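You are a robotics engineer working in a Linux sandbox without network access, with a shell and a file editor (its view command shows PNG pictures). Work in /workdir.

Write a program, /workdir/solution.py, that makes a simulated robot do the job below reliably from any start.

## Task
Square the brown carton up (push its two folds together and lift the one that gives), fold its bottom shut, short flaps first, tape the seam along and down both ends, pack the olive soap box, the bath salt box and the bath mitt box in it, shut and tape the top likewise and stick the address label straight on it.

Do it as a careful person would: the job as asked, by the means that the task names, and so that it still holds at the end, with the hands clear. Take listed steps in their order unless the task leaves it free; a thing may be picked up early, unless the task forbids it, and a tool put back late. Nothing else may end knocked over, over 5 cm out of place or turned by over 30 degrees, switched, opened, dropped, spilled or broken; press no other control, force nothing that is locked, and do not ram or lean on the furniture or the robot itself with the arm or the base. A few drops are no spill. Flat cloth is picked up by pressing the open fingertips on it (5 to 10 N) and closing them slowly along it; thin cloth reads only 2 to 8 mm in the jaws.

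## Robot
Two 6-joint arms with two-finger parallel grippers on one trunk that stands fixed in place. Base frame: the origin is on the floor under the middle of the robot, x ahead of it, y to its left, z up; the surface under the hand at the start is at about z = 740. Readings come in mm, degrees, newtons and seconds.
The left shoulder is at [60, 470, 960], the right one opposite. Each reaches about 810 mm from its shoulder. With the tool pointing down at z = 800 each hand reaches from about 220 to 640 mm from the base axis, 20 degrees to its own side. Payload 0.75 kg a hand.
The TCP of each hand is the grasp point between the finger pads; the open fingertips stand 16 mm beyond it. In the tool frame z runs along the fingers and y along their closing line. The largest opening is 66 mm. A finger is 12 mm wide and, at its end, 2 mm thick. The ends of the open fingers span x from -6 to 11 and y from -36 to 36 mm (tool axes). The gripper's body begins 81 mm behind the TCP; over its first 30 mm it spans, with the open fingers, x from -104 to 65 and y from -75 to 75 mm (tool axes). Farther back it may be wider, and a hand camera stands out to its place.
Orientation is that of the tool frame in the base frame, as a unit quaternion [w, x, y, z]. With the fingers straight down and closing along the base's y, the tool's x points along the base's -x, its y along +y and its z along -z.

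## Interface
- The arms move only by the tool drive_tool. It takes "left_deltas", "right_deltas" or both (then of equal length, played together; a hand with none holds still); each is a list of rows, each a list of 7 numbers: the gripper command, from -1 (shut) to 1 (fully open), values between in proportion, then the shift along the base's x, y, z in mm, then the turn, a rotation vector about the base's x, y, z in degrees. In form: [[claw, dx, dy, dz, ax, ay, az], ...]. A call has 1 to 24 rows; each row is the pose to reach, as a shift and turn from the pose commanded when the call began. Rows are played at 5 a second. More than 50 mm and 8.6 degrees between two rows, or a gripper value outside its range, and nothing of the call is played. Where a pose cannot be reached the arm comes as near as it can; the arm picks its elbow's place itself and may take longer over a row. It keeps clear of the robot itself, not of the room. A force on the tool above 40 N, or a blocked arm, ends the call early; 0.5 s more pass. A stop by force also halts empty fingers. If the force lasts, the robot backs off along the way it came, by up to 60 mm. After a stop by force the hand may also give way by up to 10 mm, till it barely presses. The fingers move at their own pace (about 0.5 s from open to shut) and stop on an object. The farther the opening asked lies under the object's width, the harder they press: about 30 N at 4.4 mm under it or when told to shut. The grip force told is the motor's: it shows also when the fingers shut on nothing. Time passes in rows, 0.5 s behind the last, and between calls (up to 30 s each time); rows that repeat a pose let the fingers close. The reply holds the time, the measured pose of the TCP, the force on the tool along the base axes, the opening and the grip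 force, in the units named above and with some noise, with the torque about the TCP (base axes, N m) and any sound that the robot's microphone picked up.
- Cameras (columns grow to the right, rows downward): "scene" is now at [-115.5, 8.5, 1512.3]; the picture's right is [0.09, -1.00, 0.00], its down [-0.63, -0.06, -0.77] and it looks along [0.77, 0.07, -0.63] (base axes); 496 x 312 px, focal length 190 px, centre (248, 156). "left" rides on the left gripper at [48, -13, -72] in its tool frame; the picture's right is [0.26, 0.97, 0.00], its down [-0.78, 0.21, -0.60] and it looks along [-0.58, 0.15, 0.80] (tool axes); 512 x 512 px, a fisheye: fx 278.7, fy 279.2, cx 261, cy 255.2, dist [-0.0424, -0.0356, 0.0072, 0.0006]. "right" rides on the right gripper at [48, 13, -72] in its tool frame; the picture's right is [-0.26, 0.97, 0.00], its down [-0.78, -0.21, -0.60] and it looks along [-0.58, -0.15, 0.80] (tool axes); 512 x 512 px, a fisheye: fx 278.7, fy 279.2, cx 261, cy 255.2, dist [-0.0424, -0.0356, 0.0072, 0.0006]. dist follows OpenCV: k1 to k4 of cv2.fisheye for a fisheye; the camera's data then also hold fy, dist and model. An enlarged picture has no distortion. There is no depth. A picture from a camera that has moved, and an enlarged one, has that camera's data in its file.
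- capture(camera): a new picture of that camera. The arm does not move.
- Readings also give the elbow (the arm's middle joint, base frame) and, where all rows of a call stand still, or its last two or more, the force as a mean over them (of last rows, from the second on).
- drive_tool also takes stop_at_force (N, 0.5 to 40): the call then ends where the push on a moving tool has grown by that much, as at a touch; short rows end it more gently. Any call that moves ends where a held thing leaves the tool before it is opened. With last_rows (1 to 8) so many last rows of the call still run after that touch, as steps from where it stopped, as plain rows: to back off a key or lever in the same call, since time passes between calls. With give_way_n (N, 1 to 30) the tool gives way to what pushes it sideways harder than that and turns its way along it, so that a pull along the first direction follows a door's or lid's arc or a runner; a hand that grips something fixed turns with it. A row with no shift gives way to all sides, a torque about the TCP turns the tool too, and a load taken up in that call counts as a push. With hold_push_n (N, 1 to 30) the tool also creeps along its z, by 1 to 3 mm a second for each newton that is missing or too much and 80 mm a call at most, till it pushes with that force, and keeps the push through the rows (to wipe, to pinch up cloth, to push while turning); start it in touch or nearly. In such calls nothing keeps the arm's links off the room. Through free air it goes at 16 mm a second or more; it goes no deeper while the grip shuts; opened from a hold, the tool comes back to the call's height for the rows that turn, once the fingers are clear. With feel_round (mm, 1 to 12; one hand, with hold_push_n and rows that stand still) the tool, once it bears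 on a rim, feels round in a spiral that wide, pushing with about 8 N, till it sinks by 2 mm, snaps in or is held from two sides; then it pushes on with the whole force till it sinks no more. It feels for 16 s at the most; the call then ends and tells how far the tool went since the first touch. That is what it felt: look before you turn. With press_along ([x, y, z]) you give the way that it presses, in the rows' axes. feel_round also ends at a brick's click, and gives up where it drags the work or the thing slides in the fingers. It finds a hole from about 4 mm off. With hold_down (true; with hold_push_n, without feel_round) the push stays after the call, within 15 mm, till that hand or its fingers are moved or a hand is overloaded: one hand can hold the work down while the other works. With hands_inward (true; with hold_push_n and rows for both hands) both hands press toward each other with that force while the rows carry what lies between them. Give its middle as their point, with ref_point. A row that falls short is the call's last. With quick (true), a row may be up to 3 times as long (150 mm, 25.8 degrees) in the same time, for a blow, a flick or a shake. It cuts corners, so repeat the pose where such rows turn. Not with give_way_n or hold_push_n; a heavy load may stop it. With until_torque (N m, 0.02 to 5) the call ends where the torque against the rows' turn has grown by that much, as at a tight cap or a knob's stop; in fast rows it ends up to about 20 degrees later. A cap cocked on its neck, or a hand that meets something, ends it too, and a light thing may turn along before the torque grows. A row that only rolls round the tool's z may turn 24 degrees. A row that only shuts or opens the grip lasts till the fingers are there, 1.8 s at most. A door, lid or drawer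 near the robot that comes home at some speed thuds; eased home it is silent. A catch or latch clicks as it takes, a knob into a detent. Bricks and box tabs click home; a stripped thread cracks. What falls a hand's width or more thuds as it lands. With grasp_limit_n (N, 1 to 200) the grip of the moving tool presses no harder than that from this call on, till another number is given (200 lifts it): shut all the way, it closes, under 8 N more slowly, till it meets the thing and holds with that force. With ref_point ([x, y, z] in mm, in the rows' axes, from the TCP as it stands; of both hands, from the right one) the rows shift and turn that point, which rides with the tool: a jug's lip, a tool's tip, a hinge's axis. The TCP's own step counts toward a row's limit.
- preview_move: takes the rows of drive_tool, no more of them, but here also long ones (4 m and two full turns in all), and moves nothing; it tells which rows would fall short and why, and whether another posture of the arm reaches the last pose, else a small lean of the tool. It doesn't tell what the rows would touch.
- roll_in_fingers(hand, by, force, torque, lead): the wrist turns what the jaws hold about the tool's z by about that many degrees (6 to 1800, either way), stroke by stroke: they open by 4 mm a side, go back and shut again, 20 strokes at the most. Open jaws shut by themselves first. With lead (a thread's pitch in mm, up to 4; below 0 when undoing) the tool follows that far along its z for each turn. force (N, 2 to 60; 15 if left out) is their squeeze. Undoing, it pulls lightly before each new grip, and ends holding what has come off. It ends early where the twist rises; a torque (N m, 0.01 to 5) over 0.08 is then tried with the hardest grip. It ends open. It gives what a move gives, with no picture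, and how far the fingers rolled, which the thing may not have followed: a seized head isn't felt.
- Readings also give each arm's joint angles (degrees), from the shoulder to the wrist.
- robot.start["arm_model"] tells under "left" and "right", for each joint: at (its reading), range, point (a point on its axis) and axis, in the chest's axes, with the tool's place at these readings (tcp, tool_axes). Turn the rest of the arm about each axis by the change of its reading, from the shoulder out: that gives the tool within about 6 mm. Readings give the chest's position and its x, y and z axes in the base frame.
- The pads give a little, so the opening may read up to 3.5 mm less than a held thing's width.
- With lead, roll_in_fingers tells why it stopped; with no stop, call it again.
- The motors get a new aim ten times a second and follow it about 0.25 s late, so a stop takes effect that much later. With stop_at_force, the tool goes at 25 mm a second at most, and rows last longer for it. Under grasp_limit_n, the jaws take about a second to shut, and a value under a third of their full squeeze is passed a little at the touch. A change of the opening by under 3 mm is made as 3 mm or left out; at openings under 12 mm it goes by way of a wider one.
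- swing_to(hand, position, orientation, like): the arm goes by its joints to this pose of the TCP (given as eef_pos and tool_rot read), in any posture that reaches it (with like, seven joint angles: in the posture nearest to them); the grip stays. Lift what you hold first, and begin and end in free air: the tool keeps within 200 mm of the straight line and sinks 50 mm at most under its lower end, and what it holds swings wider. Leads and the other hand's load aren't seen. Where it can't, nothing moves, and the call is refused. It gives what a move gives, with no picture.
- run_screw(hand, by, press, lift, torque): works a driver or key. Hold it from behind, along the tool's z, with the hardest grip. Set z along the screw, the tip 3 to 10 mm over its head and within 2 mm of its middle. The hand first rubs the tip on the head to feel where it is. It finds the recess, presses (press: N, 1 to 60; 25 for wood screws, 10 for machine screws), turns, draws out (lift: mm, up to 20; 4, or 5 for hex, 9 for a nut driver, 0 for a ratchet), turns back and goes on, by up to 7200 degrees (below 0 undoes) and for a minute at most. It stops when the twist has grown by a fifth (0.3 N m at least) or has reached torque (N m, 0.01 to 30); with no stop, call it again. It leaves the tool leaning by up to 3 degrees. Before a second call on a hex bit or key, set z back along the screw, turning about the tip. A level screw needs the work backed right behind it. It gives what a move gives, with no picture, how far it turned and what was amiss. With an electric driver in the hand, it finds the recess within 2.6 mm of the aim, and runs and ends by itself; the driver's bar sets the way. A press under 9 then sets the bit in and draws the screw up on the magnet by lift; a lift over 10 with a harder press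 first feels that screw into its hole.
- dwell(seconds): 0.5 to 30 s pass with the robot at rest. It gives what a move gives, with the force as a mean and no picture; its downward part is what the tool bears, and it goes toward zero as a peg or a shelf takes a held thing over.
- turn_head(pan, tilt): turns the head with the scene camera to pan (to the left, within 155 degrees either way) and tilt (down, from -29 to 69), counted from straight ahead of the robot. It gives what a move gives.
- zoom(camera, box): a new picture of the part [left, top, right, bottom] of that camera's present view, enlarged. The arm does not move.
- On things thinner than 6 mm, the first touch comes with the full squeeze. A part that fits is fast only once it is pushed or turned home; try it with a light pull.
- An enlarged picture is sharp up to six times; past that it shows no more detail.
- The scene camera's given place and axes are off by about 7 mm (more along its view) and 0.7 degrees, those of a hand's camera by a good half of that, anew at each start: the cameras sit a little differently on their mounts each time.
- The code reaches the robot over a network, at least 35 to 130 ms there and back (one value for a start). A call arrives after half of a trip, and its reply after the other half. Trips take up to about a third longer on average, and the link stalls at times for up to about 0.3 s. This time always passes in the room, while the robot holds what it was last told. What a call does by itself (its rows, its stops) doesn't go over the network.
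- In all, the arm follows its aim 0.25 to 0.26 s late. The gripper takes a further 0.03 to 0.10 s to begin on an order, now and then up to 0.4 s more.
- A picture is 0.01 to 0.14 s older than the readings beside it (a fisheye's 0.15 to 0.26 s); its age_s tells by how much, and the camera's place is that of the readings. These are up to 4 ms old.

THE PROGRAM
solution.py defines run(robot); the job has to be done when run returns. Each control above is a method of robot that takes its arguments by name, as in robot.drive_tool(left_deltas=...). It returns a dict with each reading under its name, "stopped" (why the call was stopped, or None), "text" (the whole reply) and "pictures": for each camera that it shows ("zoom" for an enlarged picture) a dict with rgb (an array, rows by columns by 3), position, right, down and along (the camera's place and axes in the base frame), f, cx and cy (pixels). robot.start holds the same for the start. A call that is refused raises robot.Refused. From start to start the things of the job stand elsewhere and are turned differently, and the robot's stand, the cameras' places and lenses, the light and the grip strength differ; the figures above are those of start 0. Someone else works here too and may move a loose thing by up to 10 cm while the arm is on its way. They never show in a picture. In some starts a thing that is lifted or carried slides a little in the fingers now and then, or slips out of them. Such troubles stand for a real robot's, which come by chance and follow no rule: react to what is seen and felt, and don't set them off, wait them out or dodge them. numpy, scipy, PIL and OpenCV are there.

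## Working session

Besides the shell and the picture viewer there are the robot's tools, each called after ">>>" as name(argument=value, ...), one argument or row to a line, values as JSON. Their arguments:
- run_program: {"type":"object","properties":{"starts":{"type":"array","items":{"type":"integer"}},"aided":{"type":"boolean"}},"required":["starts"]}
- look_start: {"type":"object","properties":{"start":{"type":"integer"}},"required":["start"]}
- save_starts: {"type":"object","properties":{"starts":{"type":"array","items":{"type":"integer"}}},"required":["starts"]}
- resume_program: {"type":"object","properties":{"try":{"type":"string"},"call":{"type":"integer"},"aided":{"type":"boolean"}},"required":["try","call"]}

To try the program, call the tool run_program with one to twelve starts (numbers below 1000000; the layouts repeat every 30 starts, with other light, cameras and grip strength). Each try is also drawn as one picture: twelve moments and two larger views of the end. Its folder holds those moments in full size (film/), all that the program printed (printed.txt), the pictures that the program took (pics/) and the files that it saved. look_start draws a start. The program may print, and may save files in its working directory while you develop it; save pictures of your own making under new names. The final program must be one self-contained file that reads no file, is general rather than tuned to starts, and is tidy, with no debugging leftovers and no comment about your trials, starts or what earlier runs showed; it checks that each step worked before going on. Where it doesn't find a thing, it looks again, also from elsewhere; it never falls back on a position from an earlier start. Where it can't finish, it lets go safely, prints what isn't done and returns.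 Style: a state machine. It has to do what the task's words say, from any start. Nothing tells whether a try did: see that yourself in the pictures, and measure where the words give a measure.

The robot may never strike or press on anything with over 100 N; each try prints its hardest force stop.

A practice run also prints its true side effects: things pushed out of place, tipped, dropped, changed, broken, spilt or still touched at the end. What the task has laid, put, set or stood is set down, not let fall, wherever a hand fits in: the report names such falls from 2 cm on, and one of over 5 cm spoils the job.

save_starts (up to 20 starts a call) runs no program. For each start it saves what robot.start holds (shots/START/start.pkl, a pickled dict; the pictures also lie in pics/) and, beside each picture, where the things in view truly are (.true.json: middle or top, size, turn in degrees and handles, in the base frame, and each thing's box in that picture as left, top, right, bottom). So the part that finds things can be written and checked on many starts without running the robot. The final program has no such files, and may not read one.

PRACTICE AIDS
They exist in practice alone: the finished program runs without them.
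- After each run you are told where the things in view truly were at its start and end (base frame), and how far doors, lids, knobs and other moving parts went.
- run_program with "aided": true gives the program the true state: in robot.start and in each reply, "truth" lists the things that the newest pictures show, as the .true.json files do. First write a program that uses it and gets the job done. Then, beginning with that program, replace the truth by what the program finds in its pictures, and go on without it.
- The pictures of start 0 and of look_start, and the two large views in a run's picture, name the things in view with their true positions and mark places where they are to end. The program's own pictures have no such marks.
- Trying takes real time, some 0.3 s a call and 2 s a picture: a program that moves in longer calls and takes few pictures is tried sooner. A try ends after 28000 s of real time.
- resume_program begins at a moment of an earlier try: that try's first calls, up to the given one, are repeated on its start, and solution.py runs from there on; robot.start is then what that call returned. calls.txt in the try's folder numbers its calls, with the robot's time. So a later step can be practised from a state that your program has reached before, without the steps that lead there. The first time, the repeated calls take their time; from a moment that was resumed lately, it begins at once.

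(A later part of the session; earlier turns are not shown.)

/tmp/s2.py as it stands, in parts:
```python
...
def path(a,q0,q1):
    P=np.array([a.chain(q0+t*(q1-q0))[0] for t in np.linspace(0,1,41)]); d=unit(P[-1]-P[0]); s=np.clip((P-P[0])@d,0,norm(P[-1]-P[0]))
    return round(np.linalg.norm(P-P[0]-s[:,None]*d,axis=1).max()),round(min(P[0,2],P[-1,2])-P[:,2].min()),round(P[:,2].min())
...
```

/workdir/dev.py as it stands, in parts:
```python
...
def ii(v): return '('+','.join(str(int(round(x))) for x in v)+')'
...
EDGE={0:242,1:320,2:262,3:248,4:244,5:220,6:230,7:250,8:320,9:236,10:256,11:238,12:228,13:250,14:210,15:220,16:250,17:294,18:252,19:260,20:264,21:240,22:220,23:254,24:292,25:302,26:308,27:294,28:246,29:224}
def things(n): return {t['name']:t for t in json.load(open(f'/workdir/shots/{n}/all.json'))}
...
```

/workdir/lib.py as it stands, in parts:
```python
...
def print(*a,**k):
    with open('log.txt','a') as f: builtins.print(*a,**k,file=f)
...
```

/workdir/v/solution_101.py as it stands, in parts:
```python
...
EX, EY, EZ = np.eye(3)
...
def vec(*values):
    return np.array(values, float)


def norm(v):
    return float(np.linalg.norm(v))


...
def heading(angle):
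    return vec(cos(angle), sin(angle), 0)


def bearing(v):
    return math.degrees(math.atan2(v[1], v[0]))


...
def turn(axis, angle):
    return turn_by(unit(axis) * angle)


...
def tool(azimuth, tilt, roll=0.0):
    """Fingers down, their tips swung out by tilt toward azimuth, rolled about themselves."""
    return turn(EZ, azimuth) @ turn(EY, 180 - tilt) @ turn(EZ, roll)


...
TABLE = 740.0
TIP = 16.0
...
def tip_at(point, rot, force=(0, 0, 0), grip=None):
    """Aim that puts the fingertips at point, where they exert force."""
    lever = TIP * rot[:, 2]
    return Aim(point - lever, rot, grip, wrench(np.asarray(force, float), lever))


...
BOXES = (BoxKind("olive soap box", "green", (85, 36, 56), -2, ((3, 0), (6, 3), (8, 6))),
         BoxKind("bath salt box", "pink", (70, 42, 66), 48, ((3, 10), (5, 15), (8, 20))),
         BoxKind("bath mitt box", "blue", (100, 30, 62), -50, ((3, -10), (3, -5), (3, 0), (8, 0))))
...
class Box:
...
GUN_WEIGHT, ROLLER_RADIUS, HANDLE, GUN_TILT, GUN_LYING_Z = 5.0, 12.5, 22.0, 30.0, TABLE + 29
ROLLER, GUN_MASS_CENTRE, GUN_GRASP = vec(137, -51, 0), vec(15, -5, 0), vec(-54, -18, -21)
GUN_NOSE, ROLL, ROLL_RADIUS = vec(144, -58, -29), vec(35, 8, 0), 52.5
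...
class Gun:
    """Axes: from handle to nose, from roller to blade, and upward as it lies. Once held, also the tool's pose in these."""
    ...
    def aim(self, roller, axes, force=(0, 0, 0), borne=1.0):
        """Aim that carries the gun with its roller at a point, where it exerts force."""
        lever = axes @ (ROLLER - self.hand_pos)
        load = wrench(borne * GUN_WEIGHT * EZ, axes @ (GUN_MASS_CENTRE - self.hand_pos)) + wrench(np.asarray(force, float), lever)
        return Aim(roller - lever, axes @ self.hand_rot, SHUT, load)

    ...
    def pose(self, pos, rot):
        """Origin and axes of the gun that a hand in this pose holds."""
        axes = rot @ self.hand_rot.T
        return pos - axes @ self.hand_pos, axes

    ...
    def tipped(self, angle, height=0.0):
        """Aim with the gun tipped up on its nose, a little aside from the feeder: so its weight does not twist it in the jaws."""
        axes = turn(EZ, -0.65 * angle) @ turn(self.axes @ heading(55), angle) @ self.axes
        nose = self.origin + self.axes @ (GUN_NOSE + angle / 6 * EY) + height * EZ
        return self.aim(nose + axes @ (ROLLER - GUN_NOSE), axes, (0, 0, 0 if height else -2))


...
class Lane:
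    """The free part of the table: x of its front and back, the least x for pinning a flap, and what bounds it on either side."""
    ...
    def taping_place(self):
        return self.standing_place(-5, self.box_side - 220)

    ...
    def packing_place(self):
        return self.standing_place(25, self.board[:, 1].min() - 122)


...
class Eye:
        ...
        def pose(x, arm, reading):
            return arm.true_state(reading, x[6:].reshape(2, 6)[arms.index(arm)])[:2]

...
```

View /workdir/v/a.png

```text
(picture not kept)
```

```bash
cd /workdir; cat src/a_base.py
```

```text
"""Squares a flat carton, tapes its bottom, packs three boxes, tapes its top and labels it.

Millimetres, degrees and newtons throughout, in the robot's base frame.
"""
import itertools
import math
import re
from collections import Counter
from contextlib import suppress
from dataclasses import dataclass, field, replace
from functools import cached_property

import cv2
import numpy as np
from scipy.optimize import least_squares
from scipy.spatial.transform import Rotation

# ---------------------------------------------------------------- geometry

EX, EY, EZ = np.eye(3)
LEFT, RIGHT = "left", "right"


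class Trouble(Exception):
    """A step cannot be done as things stand."""


def vec(*values):
    return np.array(values, float)


def norm(v):
    return float(np.linalg.norm(v))


def unit(v):
    return np.asarray(v, float) / norm(v)


def sin(angle):
    return math.sin(math.radians(angle))


def cos(angle):
    return math.cos(math.radians(angle))


def heading(angle):
    return vec(cos(angle), sin(angle), 0)


def bearing(v):
    return math.degrees(math.atan2(v[1], v[0]))


def wrap(angle, period=360.0):
    return (angle + period / 2) % period - period / 2


def turn_by(rotvec):
    return Rotation.from_rotvec(rotvec, degrees=True).as_matrix()


def turn(axis, angle):
    return turn_by(unit(axis) * angle)


def turn_between(start, end):
    return Rotation.from_matrix(end @ start.T).as_rotvec(degrees=True)


def tool(azimuth, tilt, roll=0.0):
    """Fingers down, their tips swung out by tilt toward azimuth, rolled about themselves."""
    return turn(EZ, azimuth) @ turn(EY, 180 - tilt) @ turn(EZ, roll)


def tool_along(fingers, closing):
    z = unit(fingers)
    y = unit(closing - z * (z @ closing))
    return np.column_stack([np.cross(y, z), y, z])


def tool_leaning(direction, lean, sideways=0.0, closing=None):
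    """Fingers down, their tips swung by lean along direction and by sideways to the left of it."""
    left = np.cross(EZ, direction)
    fingers = (sin(lean) * direction - cos(lean) * EZ) * cos(sideways) + sin(sideways) * left
    return tool_along(fingers, direction * cos(lean) + EZ * sin(lean) if closing is None else closing)


def rolled(rot, angle):
    return rot @ turn(EZ, angle)


def wrench(force, lever=(0, 0, 0)):
    return np.concatenate([force, np.cross(lever, force)])


# ---------------------------------------------------------------- arms

TABLE = 740.0
TIP = 16.0
OPENING = 66.0
SHUT, OPEN = -1.0, 1.0
UPPER_ARM, FOREARM, ELBOW_OFFSET = 305.9, 300.0, 11.31
PAD_MIDDLE = vec(3.3, 0, 0)
HAND = vec(0, 0, 199.7) + PAD_MIDDLE
JOINT_LOW, JOINT_HIGH = vec(-175, -102, 14, -172, -103, -172), vec(175, 69, 176, 172, 124, 172)
JOINT_STIFFNESS = vec(55, 265, 227, 25, 110, 10) * math.radians(1) * 1000
JOINT_STEP = vec(7, 7, 10, 14, 10, 16)
EASY_BEND, LEAST_BEND = 54.0, 36.0
MAX_ROWS = 24
NO_LOAD = np.zeros(6)
TRUNK_EDGE_X, TRUNK_EDGE_Z = 167.0, 825.0
HAND_BALLS = np.array([(0, 40, -72, 55), (0, -40, -72, 55), (-91, 0, -108, 39), (0, 0, -152, 58), (0, 0, -195, 44)])
HAND_CORNERS = np.array([(x, side * y, z) for x, y in ((-104, 22), (-28, 66), (28, 66), (65, 26))
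                         for side in (-1, 1) for z in (-81, -100, -120)])


def hand_balls(aim):
    return aim.pos + (HAND_BALLS[:, :3] - PAD_MIDDLE) @ aim.rot.T


def trunk_gap(aim):
    beyond = np.maximum(hand_balls(aim)[:, [0, 2]] - (TRUNK_EDGE_X, TRUNK_EDGE_Z), 0)
    return np.min(np.hypot(*beyond.T) - HAND_BALLS[:, 3])


def hand_gap(one, other):
    distances = np.linalg.norm(hand_balls(one)[:, None] - hand_balls(other), axis=2)
    return np.min(distances - HAND_BALLS[:, 3:] - HAND_BALLS[:, 3])


def jaws(width):
    return float(np.clip(2 * width / OPENING - 1, SHUT, OPEN))


@dataclass
class Aim:
    """A waypoint: TCP pose, grip and the wrench that the hand exerts. None keeps the last value."""
    pos: np.ndarray = None
    rot: np.ndarray = None
    grip: float = None
    load: np.ndarray = None

    def after(self, last):
        pairs = zip(vars(self).values(), vars(last).values())
        return Aim(*(old if new is None else new for new, old in pairs))

    def toward(self, other, share):
        return Aim(self.pos + share * (other.pos - self.pos),
                   turn_by(share * turn_between(self.rot, other.rot)) @ self.rot,
                   other.grip, self.load + share * (other.load - self.load))


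def filled_in(aims, last):
    """The aims, with more between those that lie far apart."""
    for i, aim in enumerate(aims):
        aim = aim.after(last)
        count = math.ceil(max(norm(aim.pos - last.pos) / 50, norm(turn_between(last.rot, aim.rot)) / 15)) if i else 1
        yield from (last.toward(aim, j / count) for j in range(1, count))
        yield (last := aim)


def tip_at(point, rot, force=(0, 0, 0), grip=None):
    """Aim that puts the fingertips at point, where they exert force."""
    lever = TIP * rot[:, 2]
    return Aim(point - lever, rot, grip, wrench(np.asarray(force, float), lever))


class Arm:
    """Kinematics of one arm, and the commands that make up for its sag, friction and softness.

    Poses and joint angles are the true ones, which lie by offset off those that the robot reads.
    """

    def __init__(self, side):
        self.side = side
        self.sign = 1 if side == RIGHT else -1
        self.shoulder = vec(60, -470 * self.sign, 960)
        self.pos = self.rot = self.joints = self.width = self.reading = None
        self.aim = self.planned = self.commanded = self.sent = None
        self.offset, self.drag, self.trim = np.zeros((3, 6))
        self.trunk_due = 6.0

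    def read(self, reply):
        w, x, y, z = reply[self.side + "_tool_rot"]
        self.reading = (np.array(reply[self.side + "_eef_pos"], float), Rotation.from_quat([x, y, z, w]).as_matrix(),
                        np.delete(np.array(reply[self.side + "_joint angles"], float), 2))
        self.width = reply[self.side + "_width"]
        self.pos, self.rot, self.joints = self.true_state(self.reading, self.offset)

    def true_state(self, reading, offset):
        pos, rot, q = reading
        (read_pos, read_rot), (true_pos, true_rot) = self.chain(q)[:2], self.chain(q + offset)[:2]
        return pos + rot @ PAD_MIDDLE + true_pos - read_pos, true_rot @ read_rot.T @ rot, q + offset

    def as_read(self, q):
        return Aim(*self.chain(q - self.offset)[:2])

    def as_sent(self, q):
        read = self.as_read(q)
        return read.pos - read.rot @ PAD_MIDDLE, read.rot

    def nearest_press(self, rot, force):
        """Least x at which the trunk lets the fingertips come down on the table and press there."""
        return next((x for x in range(340, 380, 3)
                     if self.least_bend([tip_at(vec(x - 24, -20, TABLE + 22), rot), tip_at(vec(x, -20, TABLE), rot, -force * EZ)])), 380)

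    def adopt_reading(self, grip):
        self.aim = Aim(self.pos, self.rot, grip, NO_LOAD)
        self.planned = self.commanded = self.joints
        self.sent = self.reading[:2]

    def set_offset(self, offset):
        change, self.offset = offset - self.offset, offset
        self.planned, self.commanded = self.planned + change, self.commanded + change
        self.aim = Aim(*self.chain(self.planned)[:2]).after(self.aim)
        self.pos, self.rot, self.joints = self.true_state(self.reading, offset)

    @property
    def tip(self):
        return self.pos + TIP * self.rot[:, 2]

    @property
    def lag(self):
        return self.aim.pos - self.pos

    def chain(self, q):
        """TCP position and rotation, and each joint's axis and a point on it."""
        base = turn(EZ, self.sign * q[0])
        out, across = base[:, 0], base[:, 1]
        rise, pitch = 90 - ELBOW_OFFSET - q[1], 90 - q[1] - q[2]
        elbow = self.shoulder + UPPER_ARM * (out * cos(rise) + EZ * sin(rise))
        forearm = base @ turn(EY, -pitch) @ turn(EX, self.sign * q[3])
        wrist = elbow + FOREARM * forearm[:, 0]
        rot = forearm @ turn(EY, q[4] + 90) @ turn(EZ, self.sign * q[5])
        axes = np.array([self.sign * EZ, across, across, self.sign * forearm[:, 0], forearm[:, 1],
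                         self.sign * rot[:, 2]])
        points = np.array([self.shoulder, self.shoulder, elbow, wrist, wrist, wrist])
        return wrist + rot @ HAND, rot, axes, points

    def solve(self, pos, rot, near=None, flex_sign=1):
        """Joint angles for a pose, or None; the wrist is bent as it is in near, or else by flex_sign."""
        reach = pos - rot @ HAND - self.shoulder
        span = norm(reach)
        if not 60 < span < UPPER_ARM + FOREARM - 1:
            return None
        lift = math.acos((UPPER_ARM ** 2 + span ** 2 - FOREARM ** 2) / (2 * UPPER_ARM * span))
        bend = math.acos((UPPER_ARM ** 2 + FOREARM ** 2 - span ** 2) / (2 * UPPER_ARM * FOREARM))
        rise = math.degrees(math.asin(reach[2] / span) + lift)
        pitch = rise - 180 + math.degrees(bend)
        local = (turn(EZ, bearing(reach)) @ turn(EY, -pitch)).T @ rot
        options = []
        for side in (flex_sign, -flex_sign):
            flex = side * math.degrees(math.acos(np.clip(local[0, 2], -1, 1)))
            twist = math.degrees(math.atan2(side * local[1, 2], -side * local[2, 2]))
            roll = bearing(((turn(EX, twist) @ turn(EY, flex + 90)).T @ local)[:, 0])
            options.append(vec(self.sign * bearing(reach), 90 - ELBOW_OFFSET - rise,
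                               rise + ELBOW_OFFSET - pitch, self.sign * twist, flex, self.sign * roll))
        q = options[0] if near is None else min(options, key=lambda o: abs(wrap(o[3] - near[3])))
        return q if np.all((JOINT_LOW < q - self.offset) & (q - self.offset < JOINT_HIGH)) else None

    def bend(self, aim):
        q = self.solve(aim.pos, aim.rot, self.planned)
        return 0.0 if q is None else q[2]

    def least_bend(self, aims, flex_sign=1, beside=None):
        """How far the elbow stays bent along aims; 0 if they cannot be followed, or not beside (other arm, its joint angles).

        The robot keeps its hands off itself by its readings, so there has to be room by these as well as in truth.
        """
        others = [(Aim(*beside[0].chain(beside[1])[:2]), beside[0].as_read(beside[1]))] if beside else []
        near, least = None, 180.0
        for aim in filled_in(aims, self.aim):
            q = self.solve(aim.pos, aim.rot, near, flex_sign)
            if q is None or (near is not None and (np.abs(q - near).max() > 60 or q[4] * near[4] < 0)):
                return 0.0
            read, angles = self.as_read(q), q - self.offset
            if min(abs(q[4]), abs(angles[4])) < 7 or max(abs(angles[[3, 5]])) > 167:
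                return 0.0
            if min(trunk_gap(aim) + 4, trunk_gap(self.as_read(q + self.yielding(q, aim.load)))) < self.trunk_due or any(
                    min(hand_gap(aim, other) + 8, hand_gap(read, other_read)) < 4 for other, other_read in others):
                return 0.0
            near, least = q, min(least, q[2])
        return least

    def joint_line(self, q):
        """Aims along the joints' straight way to q; None if that straightens the wrist, dips or nears the trunk."""
        line = [Aim(*self.chain(joints)[:2]) for joints in np.linspace(self.joints, q, math.ceil(np.abs(q - self.joints).max() / 8) + 2)]
        lowest = min(line[0].pos[2], line[-1].pos[2]) - 25
        if q[4] * self.joints[4] > 0 and all(aim.pos[2] > lowest and trunk_gap(aim) > 15 for aim in line[1:-1]):
            return line[1:]

    def halfway(self, aim, q):
        """A high pose on the way to aim, with the wrist turned half the way to q, and its joint angles; or None."""
        middle = (self.joints + q) / 2
        pos, rot = self.chain(middle)[:2]
        height = max(self.pos[2], aim.pos[2], pos[2]) + 30
        for spot in ((self.pos + aim.pos) / 2 + 30 * EX, pos):
            via = replace(aim, pos=np.append(spot[:2], height), rot=rot)
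            if (joints := self.solve(via.pos, rot, middle)) is not None:
                return via, joints

    def yielding(self, q, load):
        """How far the joints give under a load."""
        pos, _, axes, points = self.chain(q)
        return (np.cross(axes, pos - points) @ load[:3] + axes @ load[3:]) / JOINT_STIFFNESS

    def sag_and_friction(self, q):
        _, rot, axes, _ = self.chain(q)
        z, x = axes @ np.cross(EZ, rot[:, 2]), axes @ np.cross(EZ, rot[:, 0])
        upper, fore = sin(q[1] + ELBOW_OFFSET), sin(q[1] + q[2])
        sag = vec(0, 0.948 * upper + 0.78 * fore + 0.132 * z[2] - 0.168, 0.228 * fore + 0.138 * z[2] + 0.168,
                  0.468 * z[3] - 0.048 * x[3] - 0.03, 0.14 * z[4] - 0.077 * x[4] - 0.017, -0.17 * x[5] - 0.02)
        friction = vec(0.13, 0.216 + 0.519 * abs(sag[1]), 0.42, 0.15 + 0.19 * abs(sag[3]), 0.23, 0.14)
        return sag, 0.9 * friction

    def advance(self, aim, q=None):
        """Take aim as the next one, and return the joint angles to command for it."""
        q = self.solve(aim.pos, aim.rot, self.planned) if q is None else q
        if q is None:
            raise Trouble(f"the {self.side} arm cannot reach {np.round(aim.pos)}")
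        loaded = q + self.yielding(q, aim.load)
        travel = loaded - self.planned - self.yielding(self.planned, self.aim.load)
        self.drag = np.clip(self.drag + travel / 0.08, -1, 1)
        self.aim, self.planned = aim, q
        sag, friction = self.sag_and_friction(q)
        return loaded - sag + friction * self.drag + self.trim

    def is_one_row(self, start, end):
        start, end = self.as_read(start), self.as_read(end)
        return norm(end.pos - start.pos) < 45 and norm(turn_between(start.rot, end.rot)) < 7.8

    def deltas(self, rows):
        """Rows of joint angles and grip, in the form that drive_tool takes."""
        (pos, rot), poses = self.sent, [self.as_sent(row[:6]) for row in rows]
        return [[float(row[6]), *(p - pos).tolist(), *turn_between(rot, r).tolist()] for row, (p, r) in zip(rows, poses)]

    def correct(self):
        """Learn from where the joints have come to rest."""
        q = self.solve(self.pos, self.rot, self.planned)
        error = self.planned - (self.joints if q is None else q)
        for j in np.flatnonzero(np.abs(error) > 0.05):
            if error[j] * self.drag[j] > 0 and abs(self.drag[j]) > 0.5:
                self.trim[j] += np.clip(error[j], -1.5, 1.5)
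            else:
                self.drag[j] = 0.8 * np.sign(error[j])


def sample(track, time):
    index = min(max(math.ceil(time - 1e-9), 1), len(track) - 1)
    share = np.clip(index - time, 0, 1)
    return np.append(track[index, :6] + share * (track[index - 1, :6] - track[index, :6]), track[index, 6])


def eased(tracks, start, end, care):
    """Times along the arms' tracks for one call. A straight elbow that starts abruptly reads as a blow."""
    times = [start, start]
    while times[-1] < end and len(times) < MAX_ROWS + 2:
        rate = 1 / care
        for arm, track in tracks.items():
            before, here, ahead = (sample(track, t)[:6] for t in (times[-2], times[-1], times[-1] + 1))
            step = np.abs(ahead - here) + 1e-9
            speed = max((here[2] - before[2]) * np.sign(ahead[2] - here[2]), 0)
            top_speed = np.interp(here[2], (45, 60, 75, 100), (1.2, 2.4, 4.5, 10)) / care
            rate = min(rate, min(speed + top_speed / 2, top_speed) / step[2], np.min(JOINT_STEP / step))
        while not all(arm.is_one_row(*(sample(track, t)[:6] for t in (times[-1], times[-1] + rate))) for arm, track in tracks.items()):
            rate *= 0.7
        times.append(min(times[-1] + rate, end))
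    return times[2:]


class Rig:
    """Both arms of the robot."""

    def __init__(self, robot):
        self.robot = robot
        self.left, self.right = Arm(LEFT), Arm(RIGHT)
        self.heard = Counter()
        self.read(robot.start)
        for arm in self.arms:
            arm.adopt_reading(jaws(arm.width))

    @property
    def arms(self):
        return self.left, self.right

    def read(self, reply):
        for arm in self.arms:
            arm.read(reply)
        self.heard.update(re.findall(r"\b(?:rip|snap)\b", reply["text"]))
        return reply

    def wait(self, seconds):
        parts = math.ceil(seconds / 30)
        for _ in range(parts):
            self.read(self.robot.dwell(seconds=seconds / parts))

    def swing(self, arm, aim, flex_sign=1):
        """Through free air, by the joints."""
        aim = replace(aim.after(arm.aim), grip=arm.aim.grip)
        q = arm.solve(aim.pos, aim.rot, flex_sign=flex_sign)
        if q is None:
            raise Trouble(f"the {arm.side} arm cannot reach {np.round(aim.pos)}")
        self.swing_joints(arm, aim, q)

    def swing_joints(self, arm, aim, q, splits=2):
        """A swing for which the robot finds no way is driven row by row if it stays high, or else made in two halves."""
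        arm.trim = np.zeros(6)
        arm.commanded = arm.advance(aim, q)
        arm.sent = pos, rot = arm.as_sent(arm.commanded)
        x, y, z, w = Rotation.from_matrix(rot).as_quat().tolist()
        try:
            stopped = self.read(self.robot.swing_to(hand=arm.side, position=pos.tolist(), orientation=[w, x, y, z],
                                                    like=np.insert(q - arm.offset, 2, 0).tolist()))["stopped"]
        except self.robot.Refused as refusal:
            stopped = str(refusal)
            arm.adopt_reading(aim.grip)
            print("  refused", arm.joints, q)
            if line := arm.joint_line(q):
                return self.go(arm, *line, aim, swivel=7)
            if splits and (halfway := arm.halfway(aim, q)):
                self.swing_joints(arm, *halfway, splits - 1)
                return self.swing_joints(arm, aim, q, splits - 1)
        if stopped:
            self.give_up(stopped)

    def move(self, routes, step=28.0, swivel=6.0, pause=0, **options):
        """Drive the arms along their waypoints together, in rows of at most step and swivel."""
        routes = {arm: route if isinstance(route, list) else [route] for arm, route in routes.items()}
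        rows = {arm: [] for arm in routes}
        for i in range(max(map(len, routes.values()))):
            legs = {arm: (arm.aim, route[min(i, len(route) - 1)].after(arm.aim)) for arm, route in routes.items()}
            count = max(max(norm(b.pos - a.pos) / step, norm(turn_between(a.rot, b.rot)) / swivel,
                            norm(b.load[:3] - a.load[:3]) / 4, 1) for a, b in legs.values())
            count = math.ceil(count - 1e-6)
            for arm, (a, b) in legs.items():
                for j in range(count):
                    rows[arm].append(np.append(arm.advance(a.toward(b, (j + 1) / count)), b.grip))
        self.play({arm: poses + poses[-1:] * pause for arm, poses in rows.items()}, options)

    def play(self, rows, options, care=1):
        """Send rows of joint angles and grip. After a stop by force, go on more gently, twice at most."""
        tracks = {arm: np.array([np.append(arm.commanded, track[0][6]), *track]) for arm, track in rows.items()}
        end, now = len(next(iter(rows.values()))), 0.0
        while now < end:
            times = eased(tracks, now, end, care)
            deltas = {arm.side + "_deltas": arm.deltas([sample(track, t) for t in times]) for arm, track in tracks.items()}
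            reply = self.read(self.robot.drive_tool(**deltas, **options))
            forced = re.search(r"row (\d+).*the force on the tool passed", reply["stopped"] or "")
            if forced and care < 4:
                return self.play(self.remainder(tracks, max(int(times[int(forced[1]) - 1]) - 2, 0)), options, 2 * care)
            for arm in tracks:
                arm.trunk_due += 3 * bool(re.search(arm.side + " hand out of reach.*body", reply["text"]))
            askew = re.search(r"row (\d+): [^;]*; short by [0-2]\.\d mm and [0-5]\.\d degrees", reply["text"])
            if reply["stopped"] or ("out of reach" in reply["text"] and not askew):
                self.give_up(reply["stopped"] or "out of reach")
            now = times[int(askew[1]) - 1 if askew else -1]
            for arm, track in tracks.items():
                arm.commanded = sample(track, now)[:6]
                arm.sent = arm.as_sent(arm.commanded)

    def remainder(self, tracks, first):
        """Rows that lead both arms from where they were stopped back onto their tracks."""
        count, rows = len(next(iter(tracks.values()))) - first, {}
        for arm in self.arms:
            rest = tracks[arm][first:] if arm in tracks else np.tile(np.append(arm.commanded, arm.aim.grip), (count, 1))
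            rows[arm] = [*np.linspace(np.append(arm.joints, rest[0, 6]), rest[0], 4)[1:-1], *rest]
            arm.commanded, arm.sent = arm.joints, arm.reading[:2]
        return rows

    def give_up(self, reason):
        for arm in self.arms:
            arm.adopt_reading(arm.aim.grip)
        raise Trouble(f"a move was stopped ({reason})")

    def go(self, arm, *route, **options):
        self.move({arm: list(route)}, **options)

    def shift(self, arm, offset, **options):
        self.go(arm, Aim(arm.aim.pos + offset), **options)

    def grip(self, arm, grip, **options):
        self.go(arm, Aim(grip=grip), pause=4, **options)

    def settle(self, *arms, tolerance=1.0):
        for rounds in range(4):
            astray = [arm for arm in arms if norm(arm.lag) > tolerance]
            if not astray:
                return
            for arm in astray:
                if norm(arm.lag) < 14:
                    arm.correct()
                elif rounds:
                    self.give_up("something is in the way")
            self.move({arm: Aim() for arm in astray})

    def lower(self, arms, most, step=3.0):
        """Sink till the hands, or what they hold, are borne; tells whether it came to that."""
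        for _ in range(math.ceil(most / step)):
            before = [arm.pos[2] for arm in arms]
            self.move({arm: Aim(arm.aim.pos - step * EZ) for arm in arms}, pause=1)
            if any(z - arm.pos[2] < 0.35 * step and arm.lag[2] < -3.5 for z, arm in zip(before, arms)):
                return True
        return False

    def press(self, arm, force):
        """Push with the fingertips from where they are."""
        self.go(arm, tip_at(arm.pos + TIP * arm.aim.rot[:, 2], arm.aim.rot, force))

    def relax(self, *arms):
        self.move({arm: Aim(load=NO_LOAD) for arm in arms})
```

```bash
cd /workdir
cat > tools/gunroom.py <<'E'
import sys,os,pickle,json; sys.path.insert(0,'/workdir')
import tempfile; os.chdir(tempfile.mkdtemp())
from dev import *
import builtins; print=builtins.print
L=np.linspace
def grid(x,y,z): return np.array([(a,b,c) for a in x for b in y for c in z],float)
def hand_local(h,sg=1):
    P=[grid((-6-t*20,6+t*24),(-h-2-t*32,-h,h,h+2+t*32),(-97*t,)) for t in L(0,1,7)]
    P+=[grid(L(-28,28,5),L(-66,66,13),(-97,-116,-135)),grid(L(-104,-55,3),(-22,0,22),(-97,-145)),grid((38,65),(0,26*sg),(-80,-105)),grid((-35,0,35),(-35,0,35),(-160,-190,-216))]
    return np.vstack(P)+(0,0,TIP)
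HL=hand_local(11)
GUNP=np.vstack([[ROLL+52.5*heading(a)+z*EZ for a in range(0,360,20) for z in(-26,26)],grid(L(-153,-35,5),(-29,-7),(-15,15)),grid((125,150),(-63,-25),(-29,26))])
def boxd(P,c,size,yaw):
    q=np.abs((P-c)@turn(EZ,yaw))-np.asarray(size)/2; return np.linalg.norm(np.maximum(q,0),axis=1)+np.minimum(q.max(1),0)
def setup(n):
    T=things(n); t=T['red tape gun']; gun=Gun(vec(*t['centre']),turn(EZ,t['yaw']))
    boxes=[Box(k,vec(*T[k.name]['centre'][:2],T[k.name]['foot_top_z'][1]),T[k.name]['yaw']) for k in BOXES]
    lane=Lane(EDGE[n],{5:545,11:595}.get(n,EDGE[n]+425),340,gun,boxes)
    grasp=tip_at(gun.origin+gun.axes@GUN_GRASP,gun.axes@tool(0,GUN_TILT,180))
    gun.hand_pos,gun.hand_rot=gun.axes.T@(grasp.pos-gun.origin),gun.axes.T@grasp.rot
    l=T['address label']; feed=lambda P:boxd(P,vec(*l['centre'][:2],777)+38*heading(l['yaw']+90),(120,118,75),l['yaw']).min()
    return T,gun,lane,feed
def pts(gun,aim):
    o,G=gun.pose(aim.pos,aim.rot); return aim.pos+HL@aim.rot.T,o+GUNP@G.T
if __name__=='__main__':
  for n in range(30):
    T,gun,lane,feed=setup(n); o=f"{n:2d} gun{ii(gun.origin[:2])} {bearing(gun.axes[:,0]):4.0f} lab{ii(vec(*T['address label']['centre'][:2])-gun.origin[:2])} "
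    for (spot,d),h in ((lane.taping_place(),171),(lane.packing_place(),104)):
        cart=lambda P:boxd(P,vec(*spot[:2],TABLE+h/2),(207,147,h),d)
        r=[(cart(pts(gun,gun.tipped(a))[0]).min(),a) for a in range(0,81,4)]; g=min((cart(pts(gun,gun.tipped(a))[1]).min(),a) for a in range(0,81,4))
        o+=f"| C{ii(spot[:2])} hand {min(r)[0]:4.0f}@{min(r)[1]:2d} at0 {r[0][0]:3.0f} gun {g[0]:3.0f} "
    f=min((min(feed(P) for P in pts(gun,gun.tipped(a))),a) for a in range(0,81,4)); print(o,f"| feed {f[0]:.0f}@{f[1]}")
E
python3 tools/gunroom.py
```

```text
 0 gun(424,-161)    1 lab(-15,-155) | C(360,31) hand   23@20 at0  62 gun  27 | C(360,31) hand   37@32 at0  62 gun  27  | feed 57@0
 1 gun(531,-242)   -1 lab(-53,-189) | C(406,-28) hand   22@20 at0  50 gun  36 | C(406,2) hand   68@12 at0  80 gun  81  | feed 56@0
 2 gun(479,-286)   -3 lab(-12,-167) | C(360,-5) hand   85@20 at0 114 gun 101 | C(360,25) hand  128@12 at0 146 gun 143  | feed 35@80
 3 gun(432,-338)   -8 lab(43,-214) | C(360,-5) hand  136@24 at0 167 gun 153 | C(360,25) hand  179@16 at0 198 gun 192  | feed 10@80
 4 gun(483,-173)    3 lab(-59,-198) | C(360,19) hand    5@20 at0  36 gun  24 | C(360,25) hand   39@ 4 at0  42 gun  46  | feed 56@0
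 5 gun(424,-241)    3 lab(-19,-171) | C(360,-5) hand   61@24 at0 101 gun  61 | C(360,25) hand  111@36 at0 130 gun  87  | feed 46@80
 6 gun(420,-310)    0 lab(12,-145) | C(360,-5) hand  122@28 at0 158 gun 124 | C(360,25) hand  170@20 at0 188 gun 153  | feed 15@80
 7 gun(497,-172)   -4 lab(-62,-201) | C(360,20) hand    0@16 at0  24 gun  12 | C(360,25) hand   23@ 8 at0  29 gun  33  | feed 69@0
 8 gun(489,-354)  -11 lab(36,-203) | C(406,-66) hand   87@20 at0 117 gun 103 | C(406,-2) hand  160@16 at0 179 gun 175  | feed 1@80
 9 gun(433,-336)  -14 lab(29,-222) | C(360,-55) hand   79@20 at0 110 gun  96 | C(360,18) hand  161@16 at0 180 gun 176  | feed 10@80
10 gun(425,-163)   -2 lab(7,-162) | C(360,29) hand   21@20 at0  56 gun  29 | C(360,29) hand   36@32 at0  56 gun  29  | feed 23@80
11 gun(432,-284)    5 lab(22,-174) | C(360,-26) hand   80@24 at0 120 gun  82 | C(360,25) hand  150@16 at0 168 gun 127  | feed 32@80
12 gun(446,-283)   -7 lab(-41,-200) | C(360,-6) hand   81@24 at0 112 gun  98 | C(360,25) hand  127@16 at0 143 gun 142  | feed 60@0
13 gun(443,-224)    3 lab(-19,-205) | C(360,-5) hand   40@24 at0  77 gun  55 | C(360,25) hand   92@ 8 at0 106 gun  82  | feed 71@80
14 gun(426,-241)   10 lab(-20,-189) | C(360,-5) hand   65@20 at0 111 gun  55 | C(360,25) hand  111@36 at0 140 gun  81  | feed 49@0
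15 gun(432,-284)   -8 lab(-59,-215) | C(360,-5) hand   84@24 at0 117 gun 102 | C(360,25) hand  131@16 at0 147 gun 141  | feed 79@80
16 gun(441,-326)  -11 lab(-2,-184) | C(360,-5) hand  119@20 at0 149 gun 135 | C(360,25) hand  161@16 at0 180 gun 177  | feed 49@80
17 gun(496,-234)   -4 lab(-30,-200) | C(380,-15) hand   22@20 at0  52 gun  38 | C(380,15) hand   71@12 at0  82 gun  84  | feed 56@80
18 gun(464,-197)   -2 lab(-40,-200) | C(360,-5) hand    3@20 at0  35 gun  21 | C(360,25) hand   57@ 8 at0  64 gun  65  | feed 57@0
19 gun(464,-230)    2 lab(9,-157) | C(360,-5) hand   37@24 at0  70 gun  55 | C(360,25) hand   90@12 at0 101 gun 100  | feed 28@80
20 gun(465,-269)    1 lab(-36,-183) | C(360,-5) hand   74@24 at0 105 gun  91 | C(360,25) hand  122@16 at0 137 gun 134  | feed 71@0
21 gun(447,-149)   -4 lab(-64,-173) | C(360,43) hand   11@20 at0  44 gun  25 | C(360,43) hand   36@24 at0  44 gun  38  | feed 45@0
22 gun(445,-190)    8 lab(-80,-179) | C(360,2) hand   19@20 at0  61 gun  33 | C(360,25) hand   62@28 at0  83 gun  52  | feed 22@0
23 gun(429,-237)    4 lab(-1,-199) | C(360,-5) hand   57@24 at0  97 gun  60 | C(360,25) hand  107@32 at0 125 gun  85  | feed 53@80
24 gun(494,-141)    7 lab(23,-185) | C(378,51) hand   15@20 at0  49 gun  33 | C(378,51) hand   42@ 4 at0  49 gun  45  | feed 78@80
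25 gun(538,-379)   -3 lab(-16,-167) | C(388,-46) hand  140@16 at0 164 gun 154 | C(388,-6) hand  185@12 at0 204 gun 198  | feed 32@80
26 gun(527,-228)    0 lab(-53,-212) | C(394,-22) hand   16@16 at0  43 gun  29 | C(394,8) hand   61@12 at0  73 gun  75  | feed 75@0
27 gun(512,-141)   10 lab(-6,-168) | C(380,51) hand   16@20 at0  48 gun  34 | C(380,51) hand   43@ 4 at0  48 gun  50  | feed 58@0
28 gun(454,-230)    7 lab(-11,-181) | C(360,-5) hand   46@24 at0  83 gun  62 | C(360,25) hand   99@12 at0 113 gun  89  | feed 55@0
29 gun(427,-205)   12 lab(22,-183) | C(360,-5) hand   33@20 at0  83 gun  27 | C(360,25) hand   76@36 at0 111 gun  48  | feed 51@80
```

```bash
cd /workdir; sed -n 1000,1175p src/c_job.py; grep -n "def " src/c_eye.py
```

```text
        free, lifted = (tip_at(spot + offset, grasp.rot, BOX_WEIGHT * EZ) for offset in (20 * EZ, 85 * EZ - 25 * outward))
        midway = (lifted.pos + beside.pos) / 2 + 25 * EZ
        midway = Aim(midway, tool(bearing(midway - left.shoulder), 20))
        self.held, self.way_back = ("box", [left]), [free, grasp]
        rig.go(left, free, step=8)
        rig.go(left, lifted, step=22)
        self.way_back = [midway, lifted, free, grasp]
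        rig.go(left, midway, beside, step=22)
        return "set_box_in"

    def set_box_in(self):
        rig, left, kind = self.rig, self.left, self.boxes_left[0]
        length, thickness, height = kind.size
        self.carton = self.eye.glimpse(self.carton)
        self.confirm_carton()
        beside, high = self.over_rim()
        aside = 18 + 2 * self.attempt + (100 - length) / 6
        low, = choose(left, ([self.over_slot(self.seam[0][2] + 5, aside, pitch, bank)] for pitch, bank in kind.tilts), easy=50)
        floor = TABLE + 2 * CARD + height - GRIP_DEPTH
        rig.go(left, high, step=22)
        rig.settle(left, tolerance=3)
        self.way_back = [beside, *self.way_back[-4:]]
        rig.go(left, low, step=10, swivel=3)
        rig.settle(left, tolerance=2)
        while left.aim.pos[2] + TIP > floor - 5 and left.lag[2] > -6:
            rig.shift(left, -7 * EZ, step=3.5)
        note_box(self, kind)
        print("  set down", left.tip[2] - floor, left.width)
        if left.tip[2] > floor + 28 or left.width < thickness - 8:
            raise Trouble(f"the {kind.name} has not come to stand in the carton")
        rig.relax(left)
        rig.grip(left, jaws(thickness + 12), grasp_limit_n=200)
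        self.held = None
        rig.go(left, *(replace(aim, load=NO_LOAD) for aim in (low, high, beside)), step=16, swivel=4)
        note_box(self, kind)
        self.tick(f"pack the {kind.name}")
        self.stand_back(self.carton)
        return "place_carton"

    # ------------------------------------------------------------ labelling

    def label_place(self):
        """Where the label belongs: on the near flap, along the seam."""
        top, run, across = self.seam
        return Label(top - (WIDTH / 4 + 1) * across + np.clip(top[0] - 380, -28, 28) * run, -run)

    def label_pin(self, joints):
        """Aims of the left hand above the label's far end and on it, when the right arm has these joint angles."""
        _, run, across = self.seam
        place = self.label_place()
        spot = place.middle + 22 * place.along + 8 * across
        return choose(self.left, ([tip_at(spot + 40 * EZ, rot, grip=jaws(24)), tip_at(spot + 2 * EZ, rot, -6 * EZ)]
                                  for lean in (45, 35, 52, 58, 64) for sideways in (0, -7, -13, 7, -19)
                                  for rot in [tool_leaning(-across, lean, sideways, closing=run)]), beside=(self.right, joints))

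    def take_label(self):
        """Pinch the end that stands out from the feeder and draw the label off."""
        rig, right = self.rig, self.right
        label, place = self.eye.label(), self.label_place()

        def taking(grasp):
            pinch, back = label.pinched(grasp), -label.along
            steep = label.pinched((min(grasp[0] + 22, 65), *grasp[1:])).rot
            return [Aim(pinch.pos + 28 * back + 6 * EZ, pinch.rot, jaws(22), NO_LOAD), Aim(pinch.pos),
                    Aim(pinch.pos + 30 * back + 10 * EZ), Aim(pinch.pos + 72 * back + 45 * EZ),
                    Aim(pinch.pos + 65 * back + 110 * EZ, steep), Aim(pinch.pos + 30 * back + 165 * EZ)]

        def laying(grasp):
            laid = place.pinched(grasp)
            return [replace(laid, pos=laid.pos + 90 * EZ), laid, Aim(laid.pos - 25 * place.along + 8 * EZ)]

        def easiest(route, aside, roll, sign):
            options = [(pitch, aside, roll) for pitch in LABEL_PITCHES]
            return max(((min(right.least_bend(route(grasp), sign), EASY_BEND), grasp, sign) for grasp in options), key=lambda o: o[0])

        def worth(plan):
            """Turning the wrist over on the way with the label counts against a plan."""
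            (bend, _, sign), (bend_laid, _, sign_laid) = plan
            return min(bend, bend_laid) - 12 * (sign != sign_laid)

        def works(plan):
            (bend, _, _), (bend_laid, grasp, sign) = plan
            laid = place.pinched(grasp)
            with suppress(Trouble):
                return min(bend, bend_laid) > LEAST_BEND and self.label_pin(right.solve(laid.pos, laid.rot, flex_sign=sign))

        plans = [plan for aside in LABEL_ASIDES for roll in (90, -90)
                 for plan in itertools.product(*([easiest(route, aside, roll, sign) for sign in (1, -1)] for route in (taking, laying)))]
        plan = next(filter(works, sorted(plans, key=worth, reverse=True)), None)
        if plan is None:
            raise Trouble("the label is out of reach")
        (_, grasp, sign), (_, self.label_grasp, self.label_sign) = plan
        print("  plan", plan)
        before, pinch, *off = taking(grasp)
        rig.swing(right, replace(before, pos=before.pos + 70 * EZ), sign)
        rig.go(right, before)
        rig.settle(right, tolerance=1.5)
        if norm(self.eye.label(least_share=0.4).middle - label.middle) > 8:
            raise Trouble("the label is not where it was")
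        rig.go(right, pinch, step=8)
        rig.settle(right, tolerance=1.5)
        rig.grip(right, SHUT)
        note_label(self)
        rig.go(right, *off[:2], step=6)
        rig.go(right, *off[2:], step=16)
        note_label(self)
        if self.eye.still_shows(label):
            raise Trouble("the label has not come with the fingers")
        self.review = "lay_label"
        return "lay_label"

    def lay_label(self):
        rig, right = self.rig, self.right
        self.carton = self.eye.carton(self.carton)
        place = self.label_place()
        laid = place.pinched(self.label_grasp)
        rig.swing(right, replace(laid, pos=laid.pos + 90 * EZ), self.label_sign)
        rig.settle(right, tolerance=1.5)
        self.confirm_carton()
        self.held, self.review = ("label", [right]), "smooth_label"
        rig.go(right, Aim(laid.pos + 45 * EZ + 8 * place.along), step=8)
        rig.go(right, Aim(laid.pos + 25 * EZ + 3 * place.along), Aim(laid.pos + 6 * EZ), step=4)
        note_label(self)
        return "press_label"

    def press_label(self):
        """The left hand pins the far end while the right one lets go."""
        rig, left, right = self.rig, self.left, self.right
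        place, (above, on) = self.label_place(), self.label_pin(right.planned)
        self.arrive(left, above, 50)
        rig.go(left, on, step=6, pause=1)
        note_label(self)
        rig.grip(right, jaws(10))
        self.held = None
        rig.shift(right, -25 * place.along + 3 * EZ, step=3)
        note_label(self)
        rig.shift(right, 70 * EZ)
        rig.go(left, replace(above, load=NO_LOAD))
        self.stand_back(self.carton)
        return "smooth_label"

    def smooth_label(self):
        """Dab the label down where it has come to lie."""
        rig, right = self.rig, self.right
        place = self.eye.stuck_label(self.label_place())
        spots = [place.middle + along * place.along for along in (-36, -12, 12, 36)]
        closing = np.cross(EZ, place.along)
        dabs = choose(right, ([tip_at(spot + height * EZ, rot, -force * EZ, jaws(30))
                               for spot in spots for height, force in ((14, 0), (1, 7), (14, 0))]
                              for tilt, roll in ((0, 0), (0, 180), (6, 0)) for rot in [rolled(tool_leaning(closing, tilt), roll)]))
        self.arrive(right, dabs[0], 60)
        rig.go(right, *dabs, step=7)
        self.withdraw(right, 50, 30)
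        self.stand_back(self.carton)
        note_label(self)
        return "check_label"

    def check_label(self):
        place = self.label_place()
        askew = wrap(bearing(self.eye.stuck_label(place).along) - bearing(place.along), 180)
        print("  askew", askew)
        if abs(askew) < 8:
            self.tick("stick the label on")
        return "give_up" if self.doubtful + self.to_do else None


def run(robot):
    job = Job(robot)
    while job.state:
        job.step()

10:def ramp(values, low, high):
14:def region(x_range, y_range, z):
27:    def of(cls, data):
31:    def corrected(self, error):
34:    def project(self, points):
38:    def on_level(self, pixel, z):
42:    def scale(self, point):
50:    def __init__(self, camera, rgb, table_colour, table_front=100.0):
70:    def evidence(self, colour, *unsure):
76:    def values(self, image, points):
82:    def silhouette(self, shapes):
90:    def total(self, image, shapes):
94:    def share(self, image, shapes):
97:    def blob(self, colour, region, z):
105:    def slopes(self):
111:    def edge_support(self, faces):
127:    def fingertips(self, pos, rot, width, reach):
150:def climb(score, start, steps, levels):
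168:def fit_carton(picture, prior, flaps=(), wide=False):
173:    def carton(x):
177:    def slabs(x):
181:    def outline_score(x):
184:    def edge_score(x):
189:    def full_score(x):
208:def fit_box(picture, kind, spot, foot=TABLE + BOARD[2]):
212:    def box(x):
215:    def score(x):
224:def fit_gun(picture, spot):
228:    def gun(x):
232:    def parts(x):
236:    def score(x):
245:def fit_label(picture, spot):
248:    def label(x):
251:    def score(x):
270:def grid(xs, ys):
277:    def __init__(self, rig):
283:    def face(self, pan):
295:    def zoom(self, point, half_width):
302:    def picture(self, camera, rgb):
305:    def look(self, point, half_width):
308:    def overview(self):
311:    def search(self, name, attempt):
322:    def sight_hand(self, arm):
325:    def note_touch(self, arm, z):
328:    def calibrate(self):
332:        def pose(x, arm, reading):
335:        def residuals(x):
346:        def mild(square):
363:    def flat_carton(self):
366:    def likeliest(self, guesses, *flaps):
368:        def attempt():
376:    def nearest(self, prior, *flaps):
380:    def carton(self, prior, *flaps):
384:    def glimpse(self, prior, *flaps):
390:    def is_taped(self, top, run, across):
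401:    def shows_inside(self, carton, kind):
406:    def still_shows(self, label):
411:    def has_moved(self, gun):
419:    def held_gun(self, gun, arm):
426:        def covered(image, held, *shapes):
430:        def body_score(x):
439:        def roller_score(x):
447:    def is_raised(self, carton, flap):
456:    def find(self, name, colour, place, half_width, fit, least_share):
458:        def attempt():
466:    def gun(self):
469:    def box(self, kind):
473:    def label(self, least_share=0.8):
476:    def stuck_label(self, place):
479:    def lane(self, pin):
```

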